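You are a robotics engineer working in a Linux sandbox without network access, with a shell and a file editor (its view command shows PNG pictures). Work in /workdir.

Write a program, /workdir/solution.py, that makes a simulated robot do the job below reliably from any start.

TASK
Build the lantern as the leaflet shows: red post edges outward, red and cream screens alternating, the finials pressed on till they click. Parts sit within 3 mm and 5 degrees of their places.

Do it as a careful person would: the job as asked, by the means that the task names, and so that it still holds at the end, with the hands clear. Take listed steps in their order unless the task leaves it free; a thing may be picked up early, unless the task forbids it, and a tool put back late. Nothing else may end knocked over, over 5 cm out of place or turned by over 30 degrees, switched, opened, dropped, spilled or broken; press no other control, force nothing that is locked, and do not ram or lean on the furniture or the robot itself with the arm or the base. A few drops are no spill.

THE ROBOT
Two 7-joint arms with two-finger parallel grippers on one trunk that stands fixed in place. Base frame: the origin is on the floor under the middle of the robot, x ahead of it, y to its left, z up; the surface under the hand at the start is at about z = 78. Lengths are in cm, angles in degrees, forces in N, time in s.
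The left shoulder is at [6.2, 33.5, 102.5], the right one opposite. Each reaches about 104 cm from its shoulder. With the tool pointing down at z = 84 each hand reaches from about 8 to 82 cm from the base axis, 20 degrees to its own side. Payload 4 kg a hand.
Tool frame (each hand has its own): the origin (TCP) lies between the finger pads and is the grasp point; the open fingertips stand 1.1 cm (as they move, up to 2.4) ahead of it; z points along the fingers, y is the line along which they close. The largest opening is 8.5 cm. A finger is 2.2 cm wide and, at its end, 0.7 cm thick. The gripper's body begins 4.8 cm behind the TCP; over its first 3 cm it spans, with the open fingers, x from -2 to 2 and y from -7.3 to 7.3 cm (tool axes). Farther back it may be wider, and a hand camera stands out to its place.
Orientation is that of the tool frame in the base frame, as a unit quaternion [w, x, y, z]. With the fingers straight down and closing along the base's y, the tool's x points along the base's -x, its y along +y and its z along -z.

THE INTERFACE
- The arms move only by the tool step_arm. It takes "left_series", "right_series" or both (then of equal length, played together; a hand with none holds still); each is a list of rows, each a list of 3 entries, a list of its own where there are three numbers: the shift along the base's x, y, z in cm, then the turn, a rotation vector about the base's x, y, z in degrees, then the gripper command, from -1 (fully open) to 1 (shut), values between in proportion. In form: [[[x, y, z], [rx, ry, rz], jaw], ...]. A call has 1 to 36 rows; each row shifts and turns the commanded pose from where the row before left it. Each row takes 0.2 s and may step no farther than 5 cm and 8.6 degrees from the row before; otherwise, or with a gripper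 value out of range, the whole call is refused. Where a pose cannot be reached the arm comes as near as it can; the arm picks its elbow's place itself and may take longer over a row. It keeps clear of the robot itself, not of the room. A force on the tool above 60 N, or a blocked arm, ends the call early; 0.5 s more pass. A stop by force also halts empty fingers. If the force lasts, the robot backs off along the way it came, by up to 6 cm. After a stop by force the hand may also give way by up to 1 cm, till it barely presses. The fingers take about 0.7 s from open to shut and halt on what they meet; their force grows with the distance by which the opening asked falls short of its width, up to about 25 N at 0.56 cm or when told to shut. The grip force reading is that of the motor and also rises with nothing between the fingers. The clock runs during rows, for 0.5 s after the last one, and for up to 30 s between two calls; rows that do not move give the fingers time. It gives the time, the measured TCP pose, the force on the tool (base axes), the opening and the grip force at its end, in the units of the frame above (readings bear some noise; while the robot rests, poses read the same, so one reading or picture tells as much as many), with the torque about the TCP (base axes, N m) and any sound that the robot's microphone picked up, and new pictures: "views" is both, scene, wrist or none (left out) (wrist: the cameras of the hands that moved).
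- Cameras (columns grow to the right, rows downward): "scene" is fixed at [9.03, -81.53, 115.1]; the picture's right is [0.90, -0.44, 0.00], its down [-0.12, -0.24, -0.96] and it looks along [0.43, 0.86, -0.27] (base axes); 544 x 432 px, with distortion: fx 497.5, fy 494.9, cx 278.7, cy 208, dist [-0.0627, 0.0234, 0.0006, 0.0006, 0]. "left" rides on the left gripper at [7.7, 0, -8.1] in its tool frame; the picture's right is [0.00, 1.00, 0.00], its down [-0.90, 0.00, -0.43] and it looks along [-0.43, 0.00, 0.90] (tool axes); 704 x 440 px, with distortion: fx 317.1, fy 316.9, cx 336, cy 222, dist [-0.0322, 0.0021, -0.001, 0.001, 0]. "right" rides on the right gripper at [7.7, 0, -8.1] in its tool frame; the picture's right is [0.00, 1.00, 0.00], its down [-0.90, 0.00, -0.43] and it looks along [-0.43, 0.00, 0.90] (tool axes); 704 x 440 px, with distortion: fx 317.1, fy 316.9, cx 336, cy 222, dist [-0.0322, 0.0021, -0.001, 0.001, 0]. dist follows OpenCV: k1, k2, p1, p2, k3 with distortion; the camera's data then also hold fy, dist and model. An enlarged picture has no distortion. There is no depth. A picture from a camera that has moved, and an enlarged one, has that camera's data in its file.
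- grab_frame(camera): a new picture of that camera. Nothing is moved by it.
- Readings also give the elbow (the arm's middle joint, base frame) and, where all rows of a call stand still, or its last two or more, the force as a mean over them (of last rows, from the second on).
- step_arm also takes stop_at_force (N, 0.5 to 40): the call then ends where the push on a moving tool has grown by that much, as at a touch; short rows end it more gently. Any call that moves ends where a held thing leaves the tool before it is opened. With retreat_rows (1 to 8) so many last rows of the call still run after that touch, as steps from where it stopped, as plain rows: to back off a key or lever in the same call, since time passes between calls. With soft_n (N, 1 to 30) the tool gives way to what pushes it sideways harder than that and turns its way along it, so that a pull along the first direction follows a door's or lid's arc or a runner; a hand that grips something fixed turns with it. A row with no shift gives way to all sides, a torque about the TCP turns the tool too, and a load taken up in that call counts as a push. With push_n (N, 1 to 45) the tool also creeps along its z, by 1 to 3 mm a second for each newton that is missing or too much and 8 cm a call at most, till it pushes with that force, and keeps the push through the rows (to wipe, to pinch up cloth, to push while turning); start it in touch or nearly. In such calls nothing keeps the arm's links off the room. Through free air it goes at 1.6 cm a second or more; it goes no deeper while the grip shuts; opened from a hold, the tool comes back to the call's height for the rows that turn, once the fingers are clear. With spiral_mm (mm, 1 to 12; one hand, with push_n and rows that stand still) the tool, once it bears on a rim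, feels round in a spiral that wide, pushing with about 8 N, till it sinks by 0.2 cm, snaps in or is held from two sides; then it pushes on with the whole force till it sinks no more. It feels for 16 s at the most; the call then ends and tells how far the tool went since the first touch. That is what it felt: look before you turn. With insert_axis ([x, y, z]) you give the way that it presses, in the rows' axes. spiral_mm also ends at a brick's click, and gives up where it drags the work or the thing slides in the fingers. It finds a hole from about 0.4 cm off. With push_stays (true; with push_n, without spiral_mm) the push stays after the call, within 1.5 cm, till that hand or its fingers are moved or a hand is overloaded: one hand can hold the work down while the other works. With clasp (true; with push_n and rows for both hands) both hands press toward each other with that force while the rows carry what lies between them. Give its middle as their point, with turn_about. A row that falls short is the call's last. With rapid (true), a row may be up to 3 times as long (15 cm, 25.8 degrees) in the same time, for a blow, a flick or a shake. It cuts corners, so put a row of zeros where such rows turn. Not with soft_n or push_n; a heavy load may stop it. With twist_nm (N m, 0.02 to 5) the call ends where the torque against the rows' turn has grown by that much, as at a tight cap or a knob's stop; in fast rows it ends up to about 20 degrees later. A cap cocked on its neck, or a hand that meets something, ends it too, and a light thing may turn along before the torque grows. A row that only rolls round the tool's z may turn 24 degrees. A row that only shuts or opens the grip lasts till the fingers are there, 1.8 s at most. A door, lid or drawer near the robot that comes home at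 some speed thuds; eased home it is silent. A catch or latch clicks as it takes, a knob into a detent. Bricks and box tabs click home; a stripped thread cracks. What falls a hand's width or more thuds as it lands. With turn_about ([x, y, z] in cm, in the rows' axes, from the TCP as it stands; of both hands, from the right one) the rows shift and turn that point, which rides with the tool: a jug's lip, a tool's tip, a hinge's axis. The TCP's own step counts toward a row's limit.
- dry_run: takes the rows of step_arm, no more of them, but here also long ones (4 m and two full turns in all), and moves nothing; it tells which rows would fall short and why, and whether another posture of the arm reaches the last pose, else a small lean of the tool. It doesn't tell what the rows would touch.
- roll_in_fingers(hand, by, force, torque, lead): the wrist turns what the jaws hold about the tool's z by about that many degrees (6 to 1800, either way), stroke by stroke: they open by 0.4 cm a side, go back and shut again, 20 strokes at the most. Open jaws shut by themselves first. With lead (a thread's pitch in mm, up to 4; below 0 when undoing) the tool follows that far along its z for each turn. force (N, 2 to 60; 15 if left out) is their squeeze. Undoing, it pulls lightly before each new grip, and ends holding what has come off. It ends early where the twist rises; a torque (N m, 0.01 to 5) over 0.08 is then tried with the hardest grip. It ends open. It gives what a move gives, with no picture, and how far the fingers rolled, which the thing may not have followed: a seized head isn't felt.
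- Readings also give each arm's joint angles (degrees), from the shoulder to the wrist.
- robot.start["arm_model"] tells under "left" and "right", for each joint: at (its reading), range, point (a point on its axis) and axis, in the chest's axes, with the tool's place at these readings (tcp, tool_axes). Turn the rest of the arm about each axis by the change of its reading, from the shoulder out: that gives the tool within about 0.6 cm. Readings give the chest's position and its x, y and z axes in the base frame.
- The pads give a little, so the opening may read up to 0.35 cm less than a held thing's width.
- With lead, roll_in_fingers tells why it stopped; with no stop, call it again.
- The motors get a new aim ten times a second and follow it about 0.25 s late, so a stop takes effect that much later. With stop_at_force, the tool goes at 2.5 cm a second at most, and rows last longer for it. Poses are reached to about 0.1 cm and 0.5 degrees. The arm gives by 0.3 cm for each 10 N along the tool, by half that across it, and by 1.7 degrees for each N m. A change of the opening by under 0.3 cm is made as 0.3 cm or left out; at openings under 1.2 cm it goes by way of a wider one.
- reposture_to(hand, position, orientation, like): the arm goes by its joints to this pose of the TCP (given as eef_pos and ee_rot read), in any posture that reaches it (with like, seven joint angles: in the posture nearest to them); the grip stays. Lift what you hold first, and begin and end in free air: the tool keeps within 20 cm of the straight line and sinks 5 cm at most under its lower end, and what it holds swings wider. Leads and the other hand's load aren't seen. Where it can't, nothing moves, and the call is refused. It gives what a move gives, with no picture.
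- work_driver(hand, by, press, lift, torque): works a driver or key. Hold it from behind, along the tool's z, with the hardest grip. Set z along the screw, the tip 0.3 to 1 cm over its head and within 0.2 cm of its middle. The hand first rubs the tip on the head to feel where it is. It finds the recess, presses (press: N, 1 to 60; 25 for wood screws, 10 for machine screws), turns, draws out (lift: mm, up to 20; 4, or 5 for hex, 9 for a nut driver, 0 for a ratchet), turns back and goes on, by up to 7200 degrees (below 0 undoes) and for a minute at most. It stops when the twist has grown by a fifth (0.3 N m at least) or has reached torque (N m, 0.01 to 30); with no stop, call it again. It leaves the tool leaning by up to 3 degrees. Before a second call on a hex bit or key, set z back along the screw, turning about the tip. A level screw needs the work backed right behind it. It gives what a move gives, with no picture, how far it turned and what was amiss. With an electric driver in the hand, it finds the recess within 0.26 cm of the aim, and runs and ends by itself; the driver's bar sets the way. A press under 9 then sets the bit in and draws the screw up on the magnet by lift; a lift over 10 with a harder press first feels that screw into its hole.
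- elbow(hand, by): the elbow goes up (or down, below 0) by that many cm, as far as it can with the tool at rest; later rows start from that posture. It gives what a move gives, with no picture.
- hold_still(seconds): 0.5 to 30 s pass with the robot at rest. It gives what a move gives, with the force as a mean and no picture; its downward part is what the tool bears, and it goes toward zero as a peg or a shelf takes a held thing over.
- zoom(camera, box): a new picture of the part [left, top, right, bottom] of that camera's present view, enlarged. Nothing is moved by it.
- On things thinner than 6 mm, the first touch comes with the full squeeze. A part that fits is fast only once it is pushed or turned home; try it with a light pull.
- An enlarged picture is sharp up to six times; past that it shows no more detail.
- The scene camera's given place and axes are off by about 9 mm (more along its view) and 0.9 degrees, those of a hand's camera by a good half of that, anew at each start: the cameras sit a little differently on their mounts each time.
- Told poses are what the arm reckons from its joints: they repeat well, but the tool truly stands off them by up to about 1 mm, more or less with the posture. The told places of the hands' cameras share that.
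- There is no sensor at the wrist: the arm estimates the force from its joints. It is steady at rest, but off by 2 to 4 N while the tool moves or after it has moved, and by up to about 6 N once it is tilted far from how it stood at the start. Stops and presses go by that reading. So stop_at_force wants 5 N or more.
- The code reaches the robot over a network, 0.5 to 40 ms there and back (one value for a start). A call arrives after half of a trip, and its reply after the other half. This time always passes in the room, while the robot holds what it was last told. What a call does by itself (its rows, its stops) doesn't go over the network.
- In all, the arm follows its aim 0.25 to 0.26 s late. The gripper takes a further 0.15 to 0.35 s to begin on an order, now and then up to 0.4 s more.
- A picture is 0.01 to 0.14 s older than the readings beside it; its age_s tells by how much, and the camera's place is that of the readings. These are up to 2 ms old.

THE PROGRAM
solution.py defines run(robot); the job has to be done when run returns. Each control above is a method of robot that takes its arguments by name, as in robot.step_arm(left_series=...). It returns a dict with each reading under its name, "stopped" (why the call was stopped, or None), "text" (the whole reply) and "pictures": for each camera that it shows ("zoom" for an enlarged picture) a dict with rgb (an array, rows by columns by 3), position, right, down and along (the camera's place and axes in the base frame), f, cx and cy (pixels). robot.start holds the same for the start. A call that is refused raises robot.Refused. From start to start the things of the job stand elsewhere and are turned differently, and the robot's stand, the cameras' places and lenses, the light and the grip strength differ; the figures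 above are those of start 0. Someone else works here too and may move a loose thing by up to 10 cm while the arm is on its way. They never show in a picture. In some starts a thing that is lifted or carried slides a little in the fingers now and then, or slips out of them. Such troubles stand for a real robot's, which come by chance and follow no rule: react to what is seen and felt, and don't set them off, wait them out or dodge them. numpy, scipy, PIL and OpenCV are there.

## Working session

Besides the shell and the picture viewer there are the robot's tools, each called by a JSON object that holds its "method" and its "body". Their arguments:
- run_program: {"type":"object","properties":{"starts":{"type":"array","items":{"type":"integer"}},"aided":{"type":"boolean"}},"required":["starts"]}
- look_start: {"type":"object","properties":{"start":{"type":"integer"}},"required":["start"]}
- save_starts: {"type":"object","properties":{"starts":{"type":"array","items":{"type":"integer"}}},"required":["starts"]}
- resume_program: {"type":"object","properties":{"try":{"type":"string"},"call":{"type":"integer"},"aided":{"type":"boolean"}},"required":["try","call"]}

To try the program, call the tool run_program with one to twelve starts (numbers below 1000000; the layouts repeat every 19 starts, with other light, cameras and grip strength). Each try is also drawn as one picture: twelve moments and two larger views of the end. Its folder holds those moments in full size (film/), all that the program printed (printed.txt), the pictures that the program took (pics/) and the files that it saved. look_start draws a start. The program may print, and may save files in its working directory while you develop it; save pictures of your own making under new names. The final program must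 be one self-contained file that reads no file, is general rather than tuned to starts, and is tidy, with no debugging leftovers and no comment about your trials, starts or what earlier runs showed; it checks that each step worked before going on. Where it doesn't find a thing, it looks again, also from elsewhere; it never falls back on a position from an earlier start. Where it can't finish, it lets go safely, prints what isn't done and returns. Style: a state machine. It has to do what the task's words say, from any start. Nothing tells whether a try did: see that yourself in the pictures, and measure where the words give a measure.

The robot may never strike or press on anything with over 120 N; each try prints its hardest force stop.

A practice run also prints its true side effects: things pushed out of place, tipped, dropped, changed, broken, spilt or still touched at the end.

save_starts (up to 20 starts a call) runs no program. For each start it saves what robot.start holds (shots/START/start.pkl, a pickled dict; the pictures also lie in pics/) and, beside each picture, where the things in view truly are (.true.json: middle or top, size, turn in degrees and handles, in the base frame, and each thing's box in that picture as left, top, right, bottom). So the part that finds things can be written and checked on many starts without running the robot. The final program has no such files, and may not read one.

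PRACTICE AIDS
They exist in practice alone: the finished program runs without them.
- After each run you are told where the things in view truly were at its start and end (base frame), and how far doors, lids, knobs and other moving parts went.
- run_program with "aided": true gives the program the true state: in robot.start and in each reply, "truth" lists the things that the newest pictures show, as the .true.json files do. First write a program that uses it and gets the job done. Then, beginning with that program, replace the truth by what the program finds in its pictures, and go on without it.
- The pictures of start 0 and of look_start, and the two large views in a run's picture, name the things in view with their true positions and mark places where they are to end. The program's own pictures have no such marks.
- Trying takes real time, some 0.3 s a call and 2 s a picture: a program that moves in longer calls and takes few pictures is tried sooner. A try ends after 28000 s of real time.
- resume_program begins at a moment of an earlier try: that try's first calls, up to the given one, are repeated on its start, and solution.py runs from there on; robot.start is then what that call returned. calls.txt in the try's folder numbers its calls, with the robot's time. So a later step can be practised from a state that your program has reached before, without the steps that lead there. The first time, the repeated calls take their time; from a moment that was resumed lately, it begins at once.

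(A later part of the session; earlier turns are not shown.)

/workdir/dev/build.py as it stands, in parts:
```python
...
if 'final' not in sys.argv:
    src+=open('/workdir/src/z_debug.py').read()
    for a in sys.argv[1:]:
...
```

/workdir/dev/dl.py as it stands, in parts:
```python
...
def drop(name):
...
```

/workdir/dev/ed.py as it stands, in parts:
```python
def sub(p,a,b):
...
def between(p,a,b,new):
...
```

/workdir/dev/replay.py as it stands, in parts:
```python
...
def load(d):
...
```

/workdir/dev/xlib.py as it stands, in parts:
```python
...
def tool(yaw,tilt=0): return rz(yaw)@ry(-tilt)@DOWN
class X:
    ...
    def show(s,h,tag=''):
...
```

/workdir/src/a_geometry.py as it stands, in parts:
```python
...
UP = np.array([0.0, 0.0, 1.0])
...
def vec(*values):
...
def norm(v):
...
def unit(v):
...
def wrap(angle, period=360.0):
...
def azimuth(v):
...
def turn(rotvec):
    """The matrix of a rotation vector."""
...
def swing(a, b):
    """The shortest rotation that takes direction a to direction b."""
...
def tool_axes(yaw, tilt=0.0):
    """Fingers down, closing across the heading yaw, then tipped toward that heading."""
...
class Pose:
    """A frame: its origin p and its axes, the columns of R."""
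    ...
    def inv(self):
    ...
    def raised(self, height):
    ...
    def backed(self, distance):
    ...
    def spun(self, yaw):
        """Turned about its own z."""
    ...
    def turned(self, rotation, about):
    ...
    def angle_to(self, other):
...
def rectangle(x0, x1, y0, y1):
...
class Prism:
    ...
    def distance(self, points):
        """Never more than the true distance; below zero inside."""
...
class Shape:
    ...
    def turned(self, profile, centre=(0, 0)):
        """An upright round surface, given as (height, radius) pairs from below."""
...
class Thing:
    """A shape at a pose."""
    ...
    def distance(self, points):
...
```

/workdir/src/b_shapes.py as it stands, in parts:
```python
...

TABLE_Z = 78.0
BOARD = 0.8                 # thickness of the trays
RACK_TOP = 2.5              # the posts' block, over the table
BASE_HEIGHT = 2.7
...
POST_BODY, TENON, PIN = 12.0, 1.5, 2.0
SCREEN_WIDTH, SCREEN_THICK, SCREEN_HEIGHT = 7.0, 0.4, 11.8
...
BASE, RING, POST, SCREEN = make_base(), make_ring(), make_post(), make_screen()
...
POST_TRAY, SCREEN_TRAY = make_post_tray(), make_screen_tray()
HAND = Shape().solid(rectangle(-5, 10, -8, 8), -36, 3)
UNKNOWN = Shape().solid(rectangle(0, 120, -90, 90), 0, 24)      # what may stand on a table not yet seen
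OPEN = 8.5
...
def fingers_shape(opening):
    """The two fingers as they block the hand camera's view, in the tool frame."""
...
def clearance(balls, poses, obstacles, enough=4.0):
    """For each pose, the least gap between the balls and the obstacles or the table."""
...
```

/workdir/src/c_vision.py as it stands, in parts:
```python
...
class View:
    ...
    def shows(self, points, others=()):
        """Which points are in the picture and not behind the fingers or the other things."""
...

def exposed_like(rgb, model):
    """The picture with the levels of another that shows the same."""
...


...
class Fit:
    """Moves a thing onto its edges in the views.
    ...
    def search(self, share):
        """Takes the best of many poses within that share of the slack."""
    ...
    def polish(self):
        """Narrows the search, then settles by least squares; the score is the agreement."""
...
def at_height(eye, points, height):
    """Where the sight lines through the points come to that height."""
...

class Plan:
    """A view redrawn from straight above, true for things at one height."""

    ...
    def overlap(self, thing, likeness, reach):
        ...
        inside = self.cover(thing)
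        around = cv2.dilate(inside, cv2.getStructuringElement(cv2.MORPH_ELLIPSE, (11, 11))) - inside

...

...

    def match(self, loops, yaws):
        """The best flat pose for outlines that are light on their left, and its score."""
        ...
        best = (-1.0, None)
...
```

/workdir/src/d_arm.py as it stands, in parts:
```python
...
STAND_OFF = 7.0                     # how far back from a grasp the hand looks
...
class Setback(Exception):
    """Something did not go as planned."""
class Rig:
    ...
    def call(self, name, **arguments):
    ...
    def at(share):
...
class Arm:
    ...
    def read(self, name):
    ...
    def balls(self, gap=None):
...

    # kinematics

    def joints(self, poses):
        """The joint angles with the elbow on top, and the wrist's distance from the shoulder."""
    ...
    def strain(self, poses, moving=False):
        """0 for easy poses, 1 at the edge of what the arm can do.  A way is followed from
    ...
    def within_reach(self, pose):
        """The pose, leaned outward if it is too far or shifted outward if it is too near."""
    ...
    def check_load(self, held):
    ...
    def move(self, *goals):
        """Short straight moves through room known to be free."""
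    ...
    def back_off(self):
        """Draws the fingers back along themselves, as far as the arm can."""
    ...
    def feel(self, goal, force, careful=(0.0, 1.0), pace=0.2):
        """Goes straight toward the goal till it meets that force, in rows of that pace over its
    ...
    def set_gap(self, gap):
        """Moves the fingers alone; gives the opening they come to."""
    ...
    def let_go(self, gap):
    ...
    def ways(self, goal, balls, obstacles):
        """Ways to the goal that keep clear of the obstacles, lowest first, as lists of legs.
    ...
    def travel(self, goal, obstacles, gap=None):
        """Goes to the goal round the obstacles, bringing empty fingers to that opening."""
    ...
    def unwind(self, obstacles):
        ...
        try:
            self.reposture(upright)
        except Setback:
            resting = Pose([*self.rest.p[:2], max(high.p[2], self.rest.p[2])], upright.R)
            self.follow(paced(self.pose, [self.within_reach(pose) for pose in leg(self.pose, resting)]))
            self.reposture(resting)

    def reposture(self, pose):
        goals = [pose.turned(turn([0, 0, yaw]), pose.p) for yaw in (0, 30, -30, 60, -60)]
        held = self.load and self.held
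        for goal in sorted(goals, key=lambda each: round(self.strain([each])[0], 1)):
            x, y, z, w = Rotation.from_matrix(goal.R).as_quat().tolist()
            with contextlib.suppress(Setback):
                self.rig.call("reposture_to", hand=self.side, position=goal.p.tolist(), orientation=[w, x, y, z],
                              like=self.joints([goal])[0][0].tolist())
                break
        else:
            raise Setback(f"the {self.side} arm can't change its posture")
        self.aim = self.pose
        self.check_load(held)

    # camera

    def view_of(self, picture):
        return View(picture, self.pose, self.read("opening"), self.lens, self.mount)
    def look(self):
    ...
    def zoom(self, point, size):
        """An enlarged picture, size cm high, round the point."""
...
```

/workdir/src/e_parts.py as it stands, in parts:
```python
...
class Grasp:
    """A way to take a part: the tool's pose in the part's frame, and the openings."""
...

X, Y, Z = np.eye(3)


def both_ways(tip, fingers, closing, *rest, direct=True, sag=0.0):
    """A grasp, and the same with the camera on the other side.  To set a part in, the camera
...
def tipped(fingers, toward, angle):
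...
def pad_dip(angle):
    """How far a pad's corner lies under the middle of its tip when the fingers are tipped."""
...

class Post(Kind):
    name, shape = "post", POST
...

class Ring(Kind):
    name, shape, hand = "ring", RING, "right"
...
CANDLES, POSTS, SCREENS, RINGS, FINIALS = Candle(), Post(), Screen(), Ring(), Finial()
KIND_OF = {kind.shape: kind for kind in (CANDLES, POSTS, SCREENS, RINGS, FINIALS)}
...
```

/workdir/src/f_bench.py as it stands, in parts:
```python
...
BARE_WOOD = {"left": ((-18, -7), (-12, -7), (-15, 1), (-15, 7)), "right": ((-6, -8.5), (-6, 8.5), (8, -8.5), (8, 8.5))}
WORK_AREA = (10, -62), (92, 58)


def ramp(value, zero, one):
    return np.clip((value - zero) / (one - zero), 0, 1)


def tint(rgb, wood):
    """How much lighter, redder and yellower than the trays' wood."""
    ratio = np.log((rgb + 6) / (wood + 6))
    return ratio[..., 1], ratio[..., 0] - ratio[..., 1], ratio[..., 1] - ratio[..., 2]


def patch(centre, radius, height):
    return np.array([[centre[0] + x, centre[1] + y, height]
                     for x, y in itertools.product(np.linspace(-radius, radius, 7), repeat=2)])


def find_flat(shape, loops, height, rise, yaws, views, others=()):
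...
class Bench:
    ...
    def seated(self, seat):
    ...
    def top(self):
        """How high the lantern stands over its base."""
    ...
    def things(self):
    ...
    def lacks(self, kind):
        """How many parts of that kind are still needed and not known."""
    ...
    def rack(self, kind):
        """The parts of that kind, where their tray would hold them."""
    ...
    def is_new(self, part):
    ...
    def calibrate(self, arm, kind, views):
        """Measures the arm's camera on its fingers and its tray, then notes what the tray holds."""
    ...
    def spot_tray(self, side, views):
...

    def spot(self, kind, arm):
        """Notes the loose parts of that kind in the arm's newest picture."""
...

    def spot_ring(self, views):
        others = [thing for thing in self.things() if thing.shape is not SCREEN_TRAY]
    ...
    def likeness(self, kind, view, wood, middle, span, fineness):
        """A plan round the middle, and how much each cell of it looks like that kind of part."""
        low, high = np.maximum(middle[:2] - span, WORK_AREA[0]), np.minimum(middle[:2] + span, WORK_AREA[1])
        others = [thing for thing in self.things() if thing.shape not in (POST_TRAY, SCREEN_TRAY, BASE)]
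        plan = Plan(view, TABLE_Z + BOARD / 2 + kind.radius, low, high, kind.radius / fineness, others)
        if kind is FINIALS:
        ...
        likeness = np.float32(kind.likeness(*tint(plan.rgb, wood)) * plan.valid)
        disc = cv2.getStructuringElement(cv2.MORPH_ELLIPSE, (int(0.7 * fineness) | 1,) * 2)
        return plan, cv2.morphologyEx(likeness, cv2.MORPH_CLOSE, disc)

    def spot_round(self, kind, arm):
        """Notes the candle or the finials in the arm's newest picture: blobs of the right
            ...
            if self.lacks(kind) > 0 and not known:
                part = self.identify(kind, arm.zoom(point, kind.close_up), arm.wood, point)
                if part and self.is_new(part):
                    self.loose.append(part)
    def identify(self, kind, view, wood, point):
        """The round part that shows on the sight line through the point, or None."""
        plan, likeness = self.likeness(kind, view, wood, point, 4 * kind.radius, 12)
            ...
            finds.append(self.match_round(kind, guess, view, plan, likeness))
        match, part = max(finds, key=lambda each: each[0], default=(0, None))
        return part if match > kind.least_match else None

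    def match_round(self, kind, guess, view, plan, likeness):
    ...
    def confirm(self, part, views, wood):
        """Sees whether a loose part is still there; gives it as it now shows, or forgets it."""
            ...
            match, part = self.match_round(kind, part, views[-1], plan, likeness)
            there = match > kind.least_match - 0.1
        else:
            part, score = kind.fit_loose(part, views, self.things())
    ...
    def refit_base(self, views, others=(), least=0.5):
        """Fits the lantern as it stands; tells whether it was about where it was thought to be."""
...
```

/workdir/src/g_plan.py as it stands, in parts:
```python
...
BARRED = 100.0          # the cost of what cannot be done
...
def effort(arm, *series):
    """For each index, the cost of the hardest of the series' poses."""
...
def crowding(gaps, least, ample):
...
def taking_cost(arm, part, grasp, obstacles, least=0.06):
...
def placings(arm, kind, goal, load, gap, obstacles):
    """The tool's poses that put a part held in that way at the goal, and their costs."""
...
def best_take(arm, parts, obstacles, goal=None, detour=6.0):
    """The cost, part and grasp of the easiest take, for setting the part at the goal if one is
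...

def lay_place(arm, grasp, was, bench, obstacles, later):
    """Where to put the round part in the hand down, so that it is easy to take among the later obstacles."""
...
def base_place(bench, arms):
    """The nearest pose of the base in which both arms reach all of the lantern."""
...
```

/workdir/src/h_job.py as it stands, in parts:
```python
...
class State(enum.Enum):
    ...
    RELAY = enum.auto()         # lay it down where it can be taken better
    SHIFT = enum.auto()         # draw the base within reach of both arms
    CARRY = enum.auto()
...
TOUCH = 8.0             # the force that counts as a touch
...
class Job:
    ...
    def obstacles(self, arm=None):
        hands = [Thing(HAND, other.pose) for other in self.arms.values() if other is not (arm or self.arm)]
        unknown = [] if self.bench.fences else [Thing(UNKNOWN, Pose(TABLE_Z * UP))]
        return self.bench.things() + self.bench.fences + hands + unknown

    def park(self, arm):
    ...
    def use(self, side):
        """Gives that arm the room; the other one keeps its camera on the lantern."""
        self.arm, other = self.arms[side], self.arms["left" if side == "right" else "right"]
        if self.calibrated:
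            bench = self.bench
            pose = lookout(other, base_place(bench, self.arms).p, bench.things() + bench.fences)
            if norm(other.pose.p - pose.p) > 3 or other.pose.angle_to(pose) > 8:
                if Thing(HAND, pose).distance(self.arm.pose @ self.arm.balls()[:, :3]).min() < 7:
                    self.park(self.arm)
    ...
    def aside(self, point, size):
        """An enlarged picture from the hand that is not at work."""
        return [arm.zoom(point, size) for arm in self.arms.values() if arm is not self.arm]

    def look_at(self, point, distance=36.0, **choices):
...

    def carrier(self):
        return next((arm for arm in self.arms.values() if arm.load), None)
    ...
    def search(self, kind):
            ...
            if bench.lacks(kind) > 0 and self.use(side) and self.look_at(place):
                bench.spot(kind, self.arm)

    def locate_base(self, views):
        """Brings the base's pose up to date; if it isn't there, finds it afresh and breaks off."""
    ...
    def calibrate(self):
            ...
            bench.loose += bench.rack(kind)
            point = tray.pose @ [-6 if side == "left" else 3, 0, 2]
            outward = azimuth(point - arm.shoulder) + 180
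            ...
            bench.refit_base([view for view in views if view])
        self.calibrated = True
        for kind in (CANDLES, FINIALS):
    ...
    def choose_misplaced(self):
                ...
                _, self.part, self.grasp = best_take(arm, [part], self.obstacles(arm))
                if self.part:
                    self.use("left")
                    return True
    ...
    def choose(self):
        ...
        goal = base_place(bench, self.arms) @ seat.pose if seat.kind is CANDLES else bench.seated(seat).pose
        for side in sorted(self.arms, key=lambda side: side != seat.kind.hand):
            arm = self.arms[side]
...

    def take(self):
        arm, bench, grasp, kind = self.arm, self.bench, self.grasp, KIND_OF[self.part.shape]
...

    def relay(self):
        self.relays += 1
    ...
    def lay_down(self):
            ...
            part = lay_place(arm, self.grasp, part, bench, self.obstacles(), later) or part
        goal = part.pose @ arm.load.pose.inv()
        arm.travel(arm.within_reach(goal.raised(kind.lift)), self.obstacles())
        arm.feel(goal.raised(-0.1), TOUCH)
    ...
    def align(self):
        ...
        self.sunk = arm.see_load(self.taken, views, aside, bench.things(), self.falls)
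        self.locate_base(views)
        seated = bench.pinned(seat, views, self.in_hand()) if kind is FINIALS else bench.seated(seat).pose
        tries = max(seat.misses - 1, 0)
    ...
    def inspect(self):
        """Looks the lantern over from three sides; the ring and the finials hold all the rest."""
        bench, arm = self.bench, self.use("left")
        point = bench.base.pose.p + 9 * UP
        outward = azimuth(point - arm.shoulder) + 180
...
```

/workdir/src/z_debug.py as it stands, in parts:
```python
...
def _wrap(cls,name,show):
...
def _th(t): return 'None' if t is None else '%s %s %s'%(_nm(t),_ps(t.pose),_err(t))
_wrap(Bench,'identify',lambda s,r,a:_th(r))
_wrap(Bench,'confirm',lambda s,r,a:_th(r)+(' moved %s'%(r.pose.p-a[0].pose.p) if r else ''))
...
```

```bash
cd /workdir; cp /tmp/src_ctx9/*.py src/; cat > /tmp/p2.py <<'E'
exec(open('/workdir/dev/ed.py').read())
# ---- vision
sub('c_vision.py','''    def match(self, loops, yaws):''','''    def read(self, values, points, blur):
        """A blurred map's values on the sight lines through rows of points."""
        cells = np.float32((at_height(self.eye, points, self.height)[..., :2] - self.low) / self.cell)
        return cv2.remap(cv2.GaussianBlur(np.float32(values), (0, 0), blur / self.cell), cells, None, cv2.INTER_LINEAR)

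    def match(self, loops, yaws):''')
s=open('/workdir/src/c_vision.py').read().rstrip('\n')+'''


def apart(finds, distance):
    """The best poses of those found, each with its merit, no two of them within that distance."""
    kept = []
    for merit, pose in sorted(finds, key=lambda each: -each[0]):
        if all(norm(pose.p - other.p) > distance for _, other in kept):
            kept.append((merit, pose))
    return kept


def find_lines(maps, length, count=30000):
    """Frames with z along the lines of that length that show in the plans' maps, each with its merit."""
    random = np.random.default_rng(0)
    marks = length * np.r_[np.linspace(-0.47, 0.47, 15), -0.58, -0.53, 0.53, 0.58][:, None]
    weights = np.r_[np.full(15, 1 / 15), np.full(4, -0.12)]

    def best(middles, ways, blur, keep):
        points = middles[:, None] + marks * unit(ways)[:, None]
        merits = np.mean([plan.read(values, points, blur) @ weights for plan, values in maps], axis=0)
        merits -= points[:, :15, 2].min(1) < TABLE_Z + 1
        return [(merits[k], Pose(middles[k], swing(UP, ways[k]))) for k in np.argsort(-merits)[:keep]]

    starts, finds = [], []
    for plan, values in maps:
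        chances = np.float64(values).ravel() ** 2 + 1e-9
        points = plan.points[random.choice(len(chances), count, p=chances / chances.sum())]
        middles = at_height(plan.eye, points, TABLE_Z + random.triangular(1, 2, 10, (count, 1)))
        starts += best(middles, random.normal(size=(count, 3)) * [1, 1, 0.5], 0.35, 40)
    for _, pose in apart(starts, 3)[:10]:
        for spread in (1, 0.7, 0.5, 0.3, 0.2, 0.1):
            shifts, swings = random.normal(size=(2, 1000, 3)) * np.linspace(0, spread, 1000)[:, None]
            (merit, pose), = best(pose.p + shifts, pose.axis + 0.2 * swings, 0.05 + 0.3 * spread, 1)
        finds.append((merit, pose))
    return apart(finds, 2)


def light_quadrangles(view):
    """The corners of the four-sided patches that are lighter in red than what surrounds them."""
    for level in np.geomspace(35, 220, 14):
        for contour in cv2.findContours(np.uint8(view.smooth[..., 0] > level), cv2.RETR_LIST, cv2.CHAIN_APPROX_SIMPLE)[0]:
            area, hull = cv2.contourArea(contour), cv2.convexHull(contour)
            if 200 < area < 15000 and len(hull) >= 4:
                corners = np.float32(cv2.approxPolyN(hull, 4)).reshape(-1, 2)
                if len(corners) == 4 and area > 0.87 * cv2.contourArea(corners):
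                    yield np.float64(corners)


def find_rectangles(view, width, height):
    """Frames, y along the width and z along the height, in which such rectangles would show as
    the view's light quadrangles do; the closest matches first."""
    model = np.pad(rectangle(-width / 2, width / 2, -height / 2, height / 2), ((0, 0), (0, 1)))
    lens = np.array([[view.focal[0], 0, view.centre[0]], [0, view.focal[1], view.centre[1]], [0, 0, 1]])
    finds = []
    for corners, first in itertools.product(light_quadrangles(view), (0, 1)):
        _, *solutions = cv2.solvePnPGeneric(model, np.roll(corners, first, 0), lens, view.dist, flags=cv2.SOLVEPNP_IPPE)
        finds += [(error[0], view.camera @ Pose(shift[:, 0], cv2.Rodrigues(spin)[0][:, [2, 0, 1]]))
                  for spin, shift, error in zip(*solutions) if error[0] < 2]
    return [pose for _, pose in sorted(finds, key=lambda each: each[0])]


'''
open('/workdir/src/c_vision.py','w').write(s)
# ---- shapes
sub('b_shapes.py','TABLE_Z = 78.0\n','TABLE_Z = 78.0\nWORK_AREA = (10, -62), (92, 58)\n')
sub('f_bench.py','WORK_AREA = (10, -62), (92, 58)\n','')
# ---- parts
between('e_parts.py','class Post(Kind):','class Ring(Kind):','''class TallKind(Kind):
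    """A part that stands in a rack.  One that has fallen over is taken near its foot and handed
    to the other hand, which takes it by its top."""

    centre = Pose()         # the middle of its body
    leaning = ()            # how far off it may be when it leans in the rack
    reversed_ = Pose()      # the same part with its ends changed over

    def fits(self, part, views, others, scale):
        """A fit for each way in which it may stand or lie about there."""
        raise NotImplementedError

    def merit(self, fitted):
        return fitted.score

    def best_of(self, fits):
        hopeful = sorted((each.search(1.0) for each in fits), key=self.merit)[-8:]
        best = max((each.polish() for each in hopeful), key=self.merit)
        return best.thing, best.score

    def fit_loose(self, part, views, others, scale=1.0):
        found, score = self.best_of(self.fits(part, views, others, scale))
        if score < 0.65 and part.pose.lean < UPRIGHT:
            fits = [Fit(part.at(part.pose.spun(yaw)), views, self.leaning, others).search(1.0) for yaw in (0, 180)]
            leaning, better = self.best_of(fits)
            if better > max(score + 0.15, 0.65) and leaning.pose.lean > UPRIGHT:
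                return leaning, better
        return found, score

    @staticmethod
    def by_the_side(tip, down, width, spare, cost, end=-1):
        """Grasps on a fallen part, the camera toward that end of it."""
        closing = np.cross(down, end * Z)
        grasps = [Grasp(tip - pad_dip(tilt) * down, tipped(down, Z, tilt), closing, width, spare, cost + abs(tilt) / 20)
                  for tilt in (0, 20, -20)]
        for grasp in grasps:
            grasp.direct = False
        return grasps


class Post(TallKind):
    name, shape = "post", POST
    entry, hover, sag, lift, gate, height = TENON, 6.7, 4.6, 2.6, 7.0, POST_BODY + PIN
    ledges, centre, leaning = (TENON,), Pose([-0.13, 0, POST_BODY / 2]), (0.25, 0.25, 0.3, 7, 7, 4)

    def fits(self, part, views, others, scale):
        if part.pose.lean < UPRIGHT:
            return [Fit(part.at(part.pose.spun(yaw)), views, (0.15, 0.15, 0.03, 0.3, 0.3, 2), others) for yaw in (0, 180)]
        slack = [*scale * vec(0.15, 0.15, 0.35, 1.2, 1.2), 10]
        frames = [(part.pose @ self.centre @ Pose(R=turn([flip, 0, 0]))).spun(roll)
                  for flip in (0, 180) for roll in range(0, 360, 30)]
        return [Fit(part.at(frame @ self.centre.inv()), views, slack, others, frame) for frame in frames if frame.lean < 155]

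    def merit(self, fitted):
        """Its agreement, and the share of the red edge's place that looks red."""
        part, shares = fitted.thing, []
        line = part.pose @ np.linspace([0.7, 0, 1], [0.7, 0, POST_BODY - 0.5], 30)
        for view in fitted.views:
            colours = view.colours(line + 0.12 * unit(view.eye - line), [*fitted.others, part])
            shares += list(colours[:, 0] > 2 * colours[:, 1] + 15)
        return fitted.score + 0.5 * (np.mean(shares) if len(shares) > 8 else 0.3)

    def focus(self, part):
        return part.pose @ [0, 0, POST_BODY - 0.5], 7.0

    def grasps(self, part):
        grasps = both_ways(vec(-0.13, 0, POST_BODY - self.sag), -Z, X, 1.73, 1.6, sag=self.sag)
        if part.pose.lean > 25:
            down, body = -unit(part.pose.R[2] * [1, 1, 0]), POST.prisms[0].corners
            across = body @ np.cross(down, Z)
            tip = (across.min() + across.max()) / 2 * np.cross(down, Z) + ((body @ down).max() - 0.2) * down
            for along in (3.2, 1.6, 4.6):
                grasps += self.by_the_side(tip + along * Z, down, np.ptp(across), 1.4, abs(along - 3.2) / 2)
        for grasp in grasps:
            grasp.narrowest = 1.73
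        return grasps

    @staticmethod
    def likeness(plan, wood):
        """Narrow dark streaks on yellow wood: whichever way up it lies, its red edge or a groove shows so."""
        light, _, yellow = tint(cv2.morphologyEx(plan.rgb, cv2.MORPH_CLOSE, disc(1 / plan.cell)), wood)
        return ramp(light - tint(plan.rgb, wood)[0], 0.12, 0.4) * ramp(yellow, 0, 0.15) * ramp(light, -1.3, -0.9) * plan.valid

    def fallen(self, views, wood, middle, others):
        """First guesses at the posts that lie round the middle."""
        plans = [Plan(view, TABLE_Z + 2, *area_round(middle, 35), 0.15, others) for view in views]
        lines = find_lines([(plan, self.likeness(plan, wood)) for plan in plans], POST_BODY)
        return [Thing(POST, pose.raised(-0.7) @ self.centre.inv()) for merit, pose in lines[:4] if merit > 0.25]


class Screen(TallKind):
    name, shape, hand = "screen", SCREEN, "right"
    entry, hover, height, symmetry, close_up = POST_BODY, POST_BODY + PIN + 5.5, SCREEN_HEIGHT, 180, 12.0
    sag, gate, approach, home, stand_back = 5.0, 5.7, PIN + 0.9, 1.0, 1.2
    ledges, centre, leaning = (POST_BODY, POST_BODY + PIN), Pose([0, 0, SCREEN_HEIGHT / 2]), (0.3, 0.8, 0.8, 2, 8, 3)
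    upended = centre @ Pose(R=turn([180, 0, 0])) @ centre.inv()

    def fits(self, part, views, others, scale):
        if part.pose.lean < UPRIGHT:
            return [Fit(part, views, (0.08, 0.25, 0.03, 0.15, 1.0, 0.7), others)]
        return [Fit(part, views, (0.2, 0.2, 0.2, 1.5, 1.5, 1.5), others, part.pose @ self.centre)]

    def focus(self, part):
        return part.pose @ [0, 0, SCREEN_HEIGHT], 10.0

    def grasps(self, part):
        grasps = [grasp for sag in (self.sag, self.sag - 1.2)
                  for grasp in both_ways(vec(0, 0, SCREEN_HEIGHT - sag), -Z, X, 0.39, 1.3, 2 * (self.sag - sag), sag=sag)]
        sides = ((X, 0.9, SCREEN_WIDTH, 0), (X, 0.12, SCREEN_WIDTH, 1), (Y, -0.7, 0.39, 0))
        for (axis, depth, width, cost), end, along in itertools.product(sides, (-1, 1), (2.6, 4.2)):
            if part.pose.lean > 25 and abs(part.pose.R[2] @ axis) > 0.4:
                down = -np.sign(part.pose.R[2] @ axis) * axis
                tip = self.centre.p + end * along * Z + depth * down
                grasps += self.by_the_side(tip, down, width, 1.5, cost + along / 4, end)[:1 if 0 < depth < 0.2 else 3]
        return grasps

    def fallen(self, views, wood, middle, others):
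        """First guesses at the screens whose panels show whole in one of the views."""
        guesses = []
        for view in views:
            for frame in find_rectangles(view, SCREEN_WIDTH - 1.2, SCREEN_HEIGHT - 1.2):
                part = Thing(SCREEN, frame @ self.centre.inv())
                part = part if frame.lean < 90 else part.at(part.pose @ self.upended)
                fresh = all(norm(frame.p - guess.frame.p) > 1.5 or abs(frame.R[:, 0] @ guess.start.R[:, 0]) < 0.98
                            for guess in guesses)
                if fresh and -2 < part.corners[:, 2].min() - TABLE_Z < 6:
                    sight = Pose(frame.p, swing(UP, view.eye - frame.p))
                    guesses.append(Fit(part, views, (0.2, 0.2, 1, 5, 5, 1.5), others, sight))
        return [guess.search(1.0).search(0.7).polish().thing for guess in guesses]

    @staticmethod
    def colour(part, views, others):
        """"red" or "cream", or None where too little of its panel shows."""
        grid = itertools.product((-0.25, 0.25), np.linspace(-2.5, 2.5, 9), np.linspace(3, 10.6, 12))
        points = part.pose @ list(grid)
        facing = [view for view in views if abs(unit(view.eye - part.middle) @ part.pose.R[:, 0]) > 0.15]
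        colours = np.vstack([np.zeros((0, 3))] + [view.colours(points, [*others, part]) for view in facing])
        if len(colours) < 20:
            return None
        red = np.mean(colours[:, 0] > 1.7 * colours[:, 1])
        return "red" if red > 0.55 else "cream" if red < 0.4 else None


''')
sub('e_parts.py','''    reversed_ = Pose()      # the same part with its ends changed over
''','')
sub('e_parts.py','X, Y, Z = np.eye(3)\n','X, Y, Z = np.eye(3)\nUPRIGHT = 3.5           # how far a part leans at most as it stands properly in its rack\n')
# helpers that both the parts and the bench use
between('f_bench.py','def ramp(value','def patch(','')
sub('c_vision.py','def exposed_like(','''def ramp(value, zero, one):
    return np.clip((value - zero) / (one - zero), 0, 1)


def tint(rgb, wood):
    """How much lighter, redder and yellower than the trays' wood."""
    ratio = np.log((rgb + 6) / (wood + 6))
    return ratio[..., 1], ratio[..., 0] - ratio[..., 1], ratio[..., 1] - ratio[..., 2]


def disc(cells):
    return cv2.getStructuringElement(cv2.MORPH_ELLIPSE, (int(cells) | 1,) * 2)


def exposed_like(''')
sub('c_vision.py','cv2.getStructuringElement(cv2.MORPH_ELLIPSE, (11, 11))','disc(11)')
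sub('c_vision.py','class Plan:','''def area_round(middle, span):
    return np.maximum(middle[:2] - span, WORK_AREA[0]), np.minimum(middle[:2] + span, WORK_AREA[1])


class Plan:''')
sub('f_bench.py','''        low, high = np.maximum(middle[:2] - span, WORK_AREA[0]), np.minimum(middle[:2] + span, WORK_AREA[1])
''','')
sub('f_bench.py','kind.radius, low, high, kind.radius','kind.radius, *area_round(middle, span), kind.radius')
sub('f_bench.py','''        disc = cv2.getStructuringElement(cv2.MORPH_ELLIPSE, (int(0.7 * fineness) | 1,) * 2)
        return plan, cv2.morphologyEx(likeness, cv2.MORPH_CLOSE, disc)''','''        return plan, cv2.morphologyEx(likeness, cv2.MORPH_CLOSE, disc(0.7 * fineness))''')
# ---- bench
between('f_bench.py','    def spot(self, kind, arm):','    def spot_ring(','''    def spot(self, kind, arm, views):
        """Notes the loose parts of that kind that the arm's views show."""
        if isinstance(kind, RoundKind):
            self.spot_round(kind, arm)
        elif kind is RINGS:
            self.spot_ring(views)
        else:
            self.spot_tray(kind.hand, views)
            self.spot_racked(kind, views)
            self.spot_fallen(kind, views, arm.wood)

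    def note(self, part, views, others):
        """Notes a post, or a screen whose colour shows."""
        if part.shape is SCREEN:
            part.colour = SCREENS.colour(part, views, others)
        if (part.colour or part.shape is POST) and self.is_new(part):
            self.loose.append(part)

    def spot_racked(self, kind, views):
        """Notes the posts or screens that stand in their tray."""
        places = [part for part in self.rack(kind) if self.is_new(part)]
        for place in places:
            others = self.things() + [other for other in places if other is not place]
            others = [other for other in others if norm(other.pose.p - place.pose.p) > 1]
            part, score = kind.fit_loose(place, views, others)
            if score > kind.least_agreement:
                self.note(part, views, others)

    def spot_fallen(self, kind, views, wood):
        """Notes the posts or screens that have fallen over."""
        if self.lacks(kind) > 0 and len(views) > 1:
            others, middle = self.things(), np.mean([view.eye for view in views], axis=0)
            standing = [thing for thing in others if thing.shape not in (POST_TRAY, BASE)]
            finds = [kind.fit_loose(guess, views, others, 2.5) for guess in kind.fallen(views, wood, middle, standing)]
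            solid = [thing for thing in others if thing.shape is not SCREEN_TRAY]
            for part, score in sorted(finds, key=lambda each: -each[1]):
                if score > 0.62 and self.lacks(kind) > 0 and clearance(part.balls, [Pose()], solid)[0] > -0.7:
                    self.note(part, views, others)

''')
sub('f_bench.py','''                part = self.identify(kind, arm.zoom(point, kind.close_up), arm.wood, point)
                if part and self.is_new(part):''','''                match, part = self.identify(kind, arm.zoom(point, kind.close_up), arm.wood, point)
                if match > kind.least_match and self.is_new(part):''')
sub('f_bench.py','''"""The round part that shows on the sight line through the point, or None."""''','''"""The likeliest round part on the sight line through the point, after its match."""''')
sub('f_bench.py','''        match, part = max(finds, key=lambda each: each[0], default=(0, None))
        return part if match > kind.least_match else None
''','''        return max(finds, key=lambda each: each[0], default=(0, None))
''')
sub('f_bench.py','''            there = match > kind.least_match - 0.1
''','''            if match < kind.least_match + 0.25:
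                afresh = self.identify(kind, views[-1], wood, part.middle)
                match, part = afresh if afresh[0] > match + 0.1 and self.is_new(afresh[1]) else (match, part)
            there = match > kind.least_match - 0.1
''')
# ---- arm
sub('d_arm.py','''        try:
            self.reposture(upright)
        except Setback:
''','''        if not self.reposture(upright):
''')
between('d_arm.py','    def reposture(self, pose):','    # camera','''    def reposture(self, pose):
        """Goes by the joints to that pose or one like it; tells whether it could."""
        goals = [pose.turned(turn([0, 0, yaw]), pose.p) for yaw in (0, 30, -30, 60, -60)]
        held = self.load and self.held
        for goal in sorted(goals, key=lambda each: round(self.strain([each])[0], 1)):
            x, y, z, w = Rotation.from_matrix(goal.R).as_quat().tolist()
            try:
                self.rig.call("reposture_to", hand=self.side, position=goal.p.tolist(), orientation=[w, x, y, z],
                              like=self.joints([goal])[0][0].tolist())
            except Setback:
                continue
            self.aim = self.pose
            self.check_load(held)
            return True
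        return False

''')
sub('d_arm.py','''    # kinematics
''','''    def bulk(self, pose):
        """The hand at that pose as the other hand must mind it; finely if it holds something out."""
        if self.load and not self.grasp.direct:
            return [Thing(HAND, pose.backed(8.5)), Thing(fingers_shape(self.width), pose)]
        return [Thing(HAND, pose)]

    # kinematics
''')
# ---- plan
sub('g_plan.py','def lay_place(','''def meeting(giver, taker, goal, obstacles):
    """Where the giver should hold out its part, and the grasp in which the taker can set it at the goal."""
    choices = itertools.product((98, 104, 110), (36, 44, 52), (-14, 0, 14), (-30, 0, 30), (45, 30, 60))
    poses = [Pose([x, y, z], tool_axes(yaw - 90 * giver.sign, tilt)) for z, x, y, yaw, tilt in choices]
    parts = [giver.load.at(pose @ giver.load.pose) for pose in poses]
    costs = effort(giver, poses) + crowding(clearance(giver.balls(), poses, obstacles), 2.0, 4.0)
    costs += np.linspace(0, 0.3, len(poses))
    best = (BARRED, None, None)
    for grasp in KIND_OF[giver.load.shape].grasps(giver.load.at(goal))[:2]:
        picks = [part.pose @ grasp.tool for part in parts]
        both = costs + effort(taker, picks, [pick.backed(STAND_OFF) for pick in picks])
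        both += placings(taker, KIND_OF[giver.load.shape], goal, grasp.tool.inv(), grasp.gap, obstacles)[1].min()
        for k in np.argsort(both)[:12]:
            cost = both[k] + taking_cost(taker, parts[k], grasp, obstacles + giver.bulk(poses[k]), least=0.4)
            best = (cost, poses[k], grasp) if cost < best[0] else best
    return best[1:]


def lay_place(''')
# ---- job
sub('h_job.py','''    SHIFT = enum.auto()  ''','''    HANDOVER = enum.auto()      # let the other hand take a fallen part by its top
    SHIFT = enum.auto()  ''')
sub('h_job.py','''        hands = [Thing(HAND, other.pose) for other in self.arms.values() if other is not (arm or self.arm)]
        unknown = [] if self.bench.fences else [Thing(UNKNOWN, Pose(TABLE_Z * UP))]
        return self.bench.things() + self.bench.fences + hands + unknown
''','''        other = self.other(arm or self.arm)
        unknown = [] if self.bench.fences else [Thing(UNKNOWN, Pose(TABLE_Z * UP))]
        return self.bench.things() + self.bench.fences + other.bulk(other.pose) + unknown

    def other(self, arm):
        return self.arms["left" if arm.side == "right" else "right"]
''')
sub('h_job.py','''        self.arm, other = self.arms[side], self.arms["left" if side == "right" else "right"]
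''','''        self.arm = self.arms[side]
        other = self.other(self.arm)
''')
sub('h_job.py','''        return [arm.zoom(point, size) for arm in self.arms.values() if arm is not self.arm]''','''        return [self.other(self.arm).zoom(point, size)]''')
sub('h_job.py','''    def carrier(self):''','''    def look_round(self, point, distance, offsets, tilts=(0, -10, -20)):
        """Pictures of the point from several sides, given as turns from the arm's own side."""
        outward = azimuth(point - self.arm.shoulder) + 180
        backward = wrap(azimuth(-self.arm.pose.R[:, 0]) - outward) > 0
        views = [self.look_at(point, distance, tilts=tilts, yaws=[outward + offset])
                 for offset in sorted(offsets, reverse=backward)]
        return [view for view in views if view]

    def carrier(self):''')
sub('h_job.py','''                bench.spot(kind, self.arm)

    def locate_base''','''                bench.spot(kind, self.arm, [self.arm.latest])
                if bench.lacks(kind) > 0 and isinstance(kind, TallKind):
                    self.arm.set_gap(OPEN)
                    bench.spot(kind, self.arm, self.look_round(place, 36, (-120, 0, 120)) or [self.arm.latest])

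    def locate_base''')
between('h_job.py','''            point = tray.pose @ [-6 if side''','''        self.calibrated = True''','''            views = self.look_round(tray.pose @ [-6 if side == "left" else 3, 0, 2], 35, (-135, -45, 45, 135))
            bench.calibrate(arm, kind, views)
            bench.refit_base(views)
''')
sub('h_job.py','''                bench.spot(kind, self.arm)
            self.search(kind)''','''                bench.spot_round(kind, self.arm)
            self.search(kind)''')
between('h_job.py','''        bench, arm = self.bench, self.use("left")
        point = bench.base.pose.p + 9''','''        self.locate_base(views)
        for seat in bench.steps[-2]''','''        bench = self.bench
        self.use("left")
        views = self.look_round(bench.base.pose.p + 9 * UP, 34, (-120, 0, 120), (10, 0, -10))
''')
between('h_job.py','''        for side in sorted(self.arms, key=lambda side: side != seat.kind.hand):''','''            if self.part:
                self.use(side)''','''        fallen = [part for part in parts if part.lying and isinstance(seat.kind, TallKind)]
        for group, side in itertools.product((fallen, parts), sorted(self.arms, key=lambda side: side != seat.kind.hand)):
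            arm = self.arms[side]
            obstacles = [thing for thing in self.obstacles(arm) if thing.shape is not HAND]
            _, self.part, self.grasp = best_take(arm, group, obstacles, goal, 6 + 10 * seat.relays)
''')
between('h_job.py','    def take(self):','    def relay(self):','''    def size_up(self, part, grasp):
        """Brings the open fingers before the part; gives pictures of it."""
        arm, (point, size) = self.arm, KIND_OF[part.shape].focus(part)
        arm.travel(arm.within_reach((part.pose @ grasp.tool).backed(STAND_OFF)), [*self.obstacles(), part], grasp.gap)
        return [arm.look()] + ([arm.zoom(point, size)] if size else [])

    def grip(self, part, grasp, expected):
        """Shuts the fingers on the part, if it shows about as expected."""
        arm, kind, pick = self.arm, KIND_OF[part.shape], part.pose @ grasp.tool
        others = [thing for thing in self.obstacles() if thing is not part]
        if part.pose.angle_to(expected.pose) > 25 or taking_cost(arm, part, grasp, others, least=-0.08) >= BARRED:
            raise Setback(f"the {kind.name} lies otherwise than it seemed")
        gate = arm.within_reach(pick.backed(kind.gate))
        arm.move(arm.within_reach(pick.backed(STAND_OFF)), gate)
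        short = arm.feel(pick, TOUCH)
        width = arm.set_gap(0) if short < 0.5 else 0
        if not 0.97 * grasp.narrowest - 0.3 < width < 1.03 * grasp.width + 0.3:
            arm.set_gap(grasp.gap)
            arm.move(gate)
            raise Setback(f"the fingers did not get the {kind.name}")
        nominal, lies = grasp.tool.inv(), arm.pose.inv() @ part.pose
        arm.grasp, arm.width, arm.load = grasp, width, part.at(Pose([lies.p[0], nominal.p[1], lies.p[2]], nominal.R))
        self.grasp, self.goal, self.taken, self.sunk, self.falls = grasp, None, arm.load, 0.0, {0.0: 0.0}

    def take(self):
        arm, bench, kind = self.arm, self.bench, KIND_OF[self.part.shape]
        part = bench.confirm(self.part, self.size_up(self.part, self.grasp), arm.wood)
        if part is None:
            self.lost_at = self.part.middle
            raise Setback(f"the {kind.name} is not where it was")
        self.grip(part, self.grasp, self.part)
        bench.loose.remove(part)
        self.part = part
        if arm.feel(arm.within_reach(arm.pose.raised(kind.lift)), 25, careful=(0.6, 0)) > 0.5:
            arm.let_go(self.grasp.gap)
            raise Setback(f"the {kind.name} does not come away")
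        return self.onward()

    def onward(self):
        """Where the part in the hand goes."""
        if self.seat is None or not self.grasp.direct:
            return State.HANDOVER if isinstance(KIND_OF[self.part.shape], TallKind) else State.RELAY
        far = norm(base_place(self.bench, self.arms).p - self.bench.base.pose.p) > 0.1
        return State.SHIFT if self.seat.kind is CANDLES and far and self.shifts < 4 else State.CARRY

    def handover(self):
        bench, kind, giver = self.bench, self.seat.kind, self.carrier()
        taker, was = self.other(giver), self.part.pose @ giver.load.pose.inv()
        if kind is SCREENS and giver.load.pose.axis @ giver.lens > 0:
            giver.load = giver.load.at(giver.load.pose @ kind.upended)
        pose, grasp = meeting(giver, taker, bench.seated(self.seat).pose, bench.things() + bench.fences)
        if pose is not None:
            if norm(giver.pose.p - pose.p) > 0.5 or giver.pose.angle_to(pose) > 2:
                self.park(taker)
                giver.travel(pose, self.obstacles(giver))
            self.arm, expected = taker, giver.held
            views = [giver.look(), *self.size_up(expected, grasp)]
            fingers = [Thing(fingers_shape(arm.read("opening")), arm.pose) for arm in (giver, taker)]
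            part, score = kind.fit_loose(expected, views, fingers, 1.5)
            if score < kind.least_agreement:
                raise Setback(f"the {kind.name} does not show in the fingers")
            giver.load = part.at(giver.pose.inv() @ part.pose)
        self.part = giver.load.at(was @ giver.load.pose)
        if pose is None:
            return State.RELAY
        self.grip(part, grasp, expected)
        giver.let_go(giver.grasp.gap)
        giver.back_off()
        return State.CARRY

''')
sub('h_job.py','''        goal = part.pose @ arm.load.pose.inv()
''','''        elif part.lying and self.grasp.direct:
            raise Setback(f"the {kind.name} can't be laid back")
        goal = part.pose @ arm.load.pose.inv()
''')
sub('z_debug.py',"_wrap(Bench,'identify',lambda s,r,a:_th(r))","_wrap(Bench,'identify',lambda s,r,a:'%.2f %s'%(r[0],_th(r[1])))\n_wrap(Bench,'spot_fallen',lambda s,r,a:[(t.colour,_th(t)) for t in s.loose if t.shape is a[0].shape and t.pose.lean>UPRIGHT])\n_wrap(TallKind,'fit_loose',lambda s,r,a:'%.2f %s'%(r[1],_th(r[0])))")
E
python3 /tmp/p2.py && python3 dev/build.py
cat > /tmp/d7.py <<'E'
exec(open('/workdir/dev/dl.py').read())
import os,time
for f in sorted(os.listdir('/tmp/dr'))[int(sys.argv[1])::2]:
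    job,kind,src,views,odd=drop(f[:-4]); b=job.bench
    if kind is RINGS: continue
    T={tuple(np.round(t['centre'])):t for v in views for t in v.truth if kind.name in t['name']}
    before=list(b.loose); t0=time.time(); b.spot_racked(kind,views); n=len(b.loose); b.spot_fallen(kind,views,job.arm.wood); o=[]
    for i,u in enumerate(b.loose):
        if u in before: continue
        m=u.pose@[-.13,0,6.25] if kind is POSTS else u.middle
        t=min(T.values(),key=lambda t:norm(m-t['centre'])); d=m-t['centre']
        o.append('%s%.0f/%d e%.1f'%('R' if i<n else 'F',u.pose.lean,t['tilt'],norm(d))+('!!!' if norm(d)>.45 else ''))
    print(f[4:-4],kind.name,'%.0fs'%(time.time()-t0),[t['tilt'] for t in odd],'lacks',b.lacks(kind),o)
E
(OMP_NUM_THREADS=1 python3 /tmp/d7.py 0 > /tmp/o0 2>&1 &  OMP_NUM_THREADS=1 python3 /tmp/d7.py 1 > /tmp/o1 2>&1; wait); cat /tmp/o0 /tmp/o1 | sort -k2,2 -k1,1
```

```text
2859 lines
start12_58 post 9s [95] lacks 0 ['F96/95 e0.4']
start12_77 post 14s [95] lacks 0 ['R0/0 e0.1', 'F95/95 e0.2']
start12_97 post 10s [95, 108] lacks 1 ['R0/0 e0.2', 'F95/95 e0.2']
start14_58 post 16s [0] lacks 1 []
start14_77 post 17s [0] lacks 1 ['R0/0 e0.1']
start14_97 post 17s [0, 11] lacks 1 ['R0/0 e0.1', 'R11/11 e0.1']
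start16_58 post 16s [0] lacks 1 []
start16_77 post 16s [0, 90] lacks 2 []
start16_97 post 17s [0, 90] lacks 0 ['R0/0 e0.1', 'R0/0 e2.2!!!', 'F4/0 e0.5!!!']
start18_56 post 14s [90] lacks 0 ['F89/90 e0.2']
start18_75 post 14s [9, 90, 90] lacks 0 ['F91/90 e0.1', 'F92/90 e0.3']
start18_94 post 16s [90, 90] lacks 1 ['R0/0 e0.1', 'F91/90 e0.1']
start1_58 post 0s [] lacks 0 ['R0/0 e0.1']
start1_77 post 1s [] lacks 0 ['R0/0 e0.1', 'R0/0 e0.2']
start1_96 post 1s [] lacks 0 ['R0/0 e0.1', 'R0/0 e0.2', 'R0/0 e0.1']
start2_58 post 0s [] lacks 0 ['R0/0 e0.1']
start2_77 post 1s [] lacks 0 ['R0/0 e0.1', 'R0/0 e0.1']
start2_96 post 2s [] lacks 0 ['R0/0 e0.2', 'R0/0 e0.2', 'R0/0 e0.2']
start4_58 post 0s [] lacks 0 ['R0/0 e0.1']
start4_78 post 1s [] lacks 0 ['R0/0 e0.1', 'R0/0 e0.1']
start4_97 post 1s [] lacks 0 ['R0/0 e0.1', 'R0/0 e0.1', 'R0/0 e0.1']
start5_58 post 0s [] lacks 0 ['R0/0 e0.1']
start5_78 post 1s [] lacks 0 ['R0/0 e0.1', 'R0/0 e0.1']
start5_97 post 2s [] lacks 0 ['R0/0 e0.1', 'R0/0 e0.1', 'R0/0 e0.1']
start7_58 post 1s [] lacks 0 ['R0/0 e0.1']
start7_77 post 17s [95] lacks 0 ['R0/0 e0.1', 'F96/95 e0.4']
start7_97 post 20s [95] lacks 0 ['R0/0 e0.1', 'R0/0 e0.2', 'F95/95 e0.4']
start9_56 post 15s [7, 90, 11, 10] lacks 1 []
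start9_76 post 15s [7, 90, 11, 10] lacks 1 ['R0/0 e0.2']
start9_96 post 16s [7, 90, 11, 10] lacks 0 ['R0/0 e0.1', 'R0/0 e0.2', 'F90/90 e0.3']
start12_118 screen 1s [] lacks 1 []
start12_137 screen 5s [90] lacks 0 ['R1/0 e4.4!!!', 'F90/90 e0.1']
start12_156 screen 7s [93, 90] lacks 0 ['R7/0 e5.0!!!', 'F90/90 e0.1', 'F88/93 e0.1']
start14_118 screen 0s [3] lacks 0 ['R2/3 e0.1']
start14_138 screen 0s [3] lacks 0 ['R2/2 e0.0', 'R2/3 e0.1']
start14_158 screen 0s [3] lacks 0 ['R2/2 e0.2', 'R2/2 e0.1', 'R2/3 e0.2']
start16_118 screen 5s [95] lacks 0 ['F85/95 e0.2']
start16_137 screen 1s [95] lacks 0 ['R7/0 e3.6!!!', 'R2/2 e0.0']
start16_156 screen 5s [95, 100] lacks 1 ['R2/2 e0.1', 'F80/100 e0.1']
start18_115 screen 0s [] lacks 0 ['R0/0 e0.1']
start18_134 screen 3s [90] lacks 0 ['R0/0 e0.2', 'F90/90 e0.3']
start18_154 screen 6s [90, 90] lacks 0 ['R1/0 e0.2', 'R3/0 e4.2!!!', 'F90/90 e0.2']
start1_117 screen 0s [] lacks 0 ['R0/0 e0.2']
start1_136 screen 1s [] lacks 1 ['R0/0 e0.2']
start1_155 screen 0s [] lacks 0 ['R0/0 e0.1', 'R0/0 e0.1', 'R0/0 e0.2']
start2_117 screen 0s [] lacks 0 ['R2/2 e0.1']
start2_136 screen 0s [3] lacks 0 ['R2/2 e0.1', 'R2/3 e0.7!!!']
start2_156 screen 1s [14, 3] lacks 0 ['R2/2 e0.1', 'R14/14 e0.1', 'R2/3 e0.6!!!']
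start4_118 screen 1s [] lacks 1 []
start4_137 screen 1s [] lacks 0 ['R0/0 e0.1', 'R1/0 e0.6!!!']
start4_156 screen 1s [] lacks 0 ['R0/0 e0.6!!!', 'R0/0 e0.6!!!', 'R0/0 e0.1']
start5_118 screen 0s [3] lacks 0 ['R2/3 e0.0']
start5_138 screen 4s [75, 3] lacks 0 ['R2/3 e0.0', 'F80/75 e0.7!!!']
start5_158 screen 2s [75, 3, 94] lacks 0 ['R2/3 e0.1', 'R1/0 e4.5!!!', 'F86/94 e0.2']
start7_118 screen 0s [] lacks 0 ['R0/0 e0.1']
start7_137 screen 1s [90] lacks 0 ['R0/0 e0.0', 'R1/0 e4.5!!!']
start7_156 screen 6s [90] lacks 0 ['R0/0 e0.0', 'R0/0 e0.1', 'F90/90 e0.2']
start9_117 screen 1s [12] lacks 0 ['R11/12 e1.4!!!']
start9_136 screen 5s [12, 95] lacks 0 ['R10/12 e0.7!!!', 'F86/95 e0.2']
```

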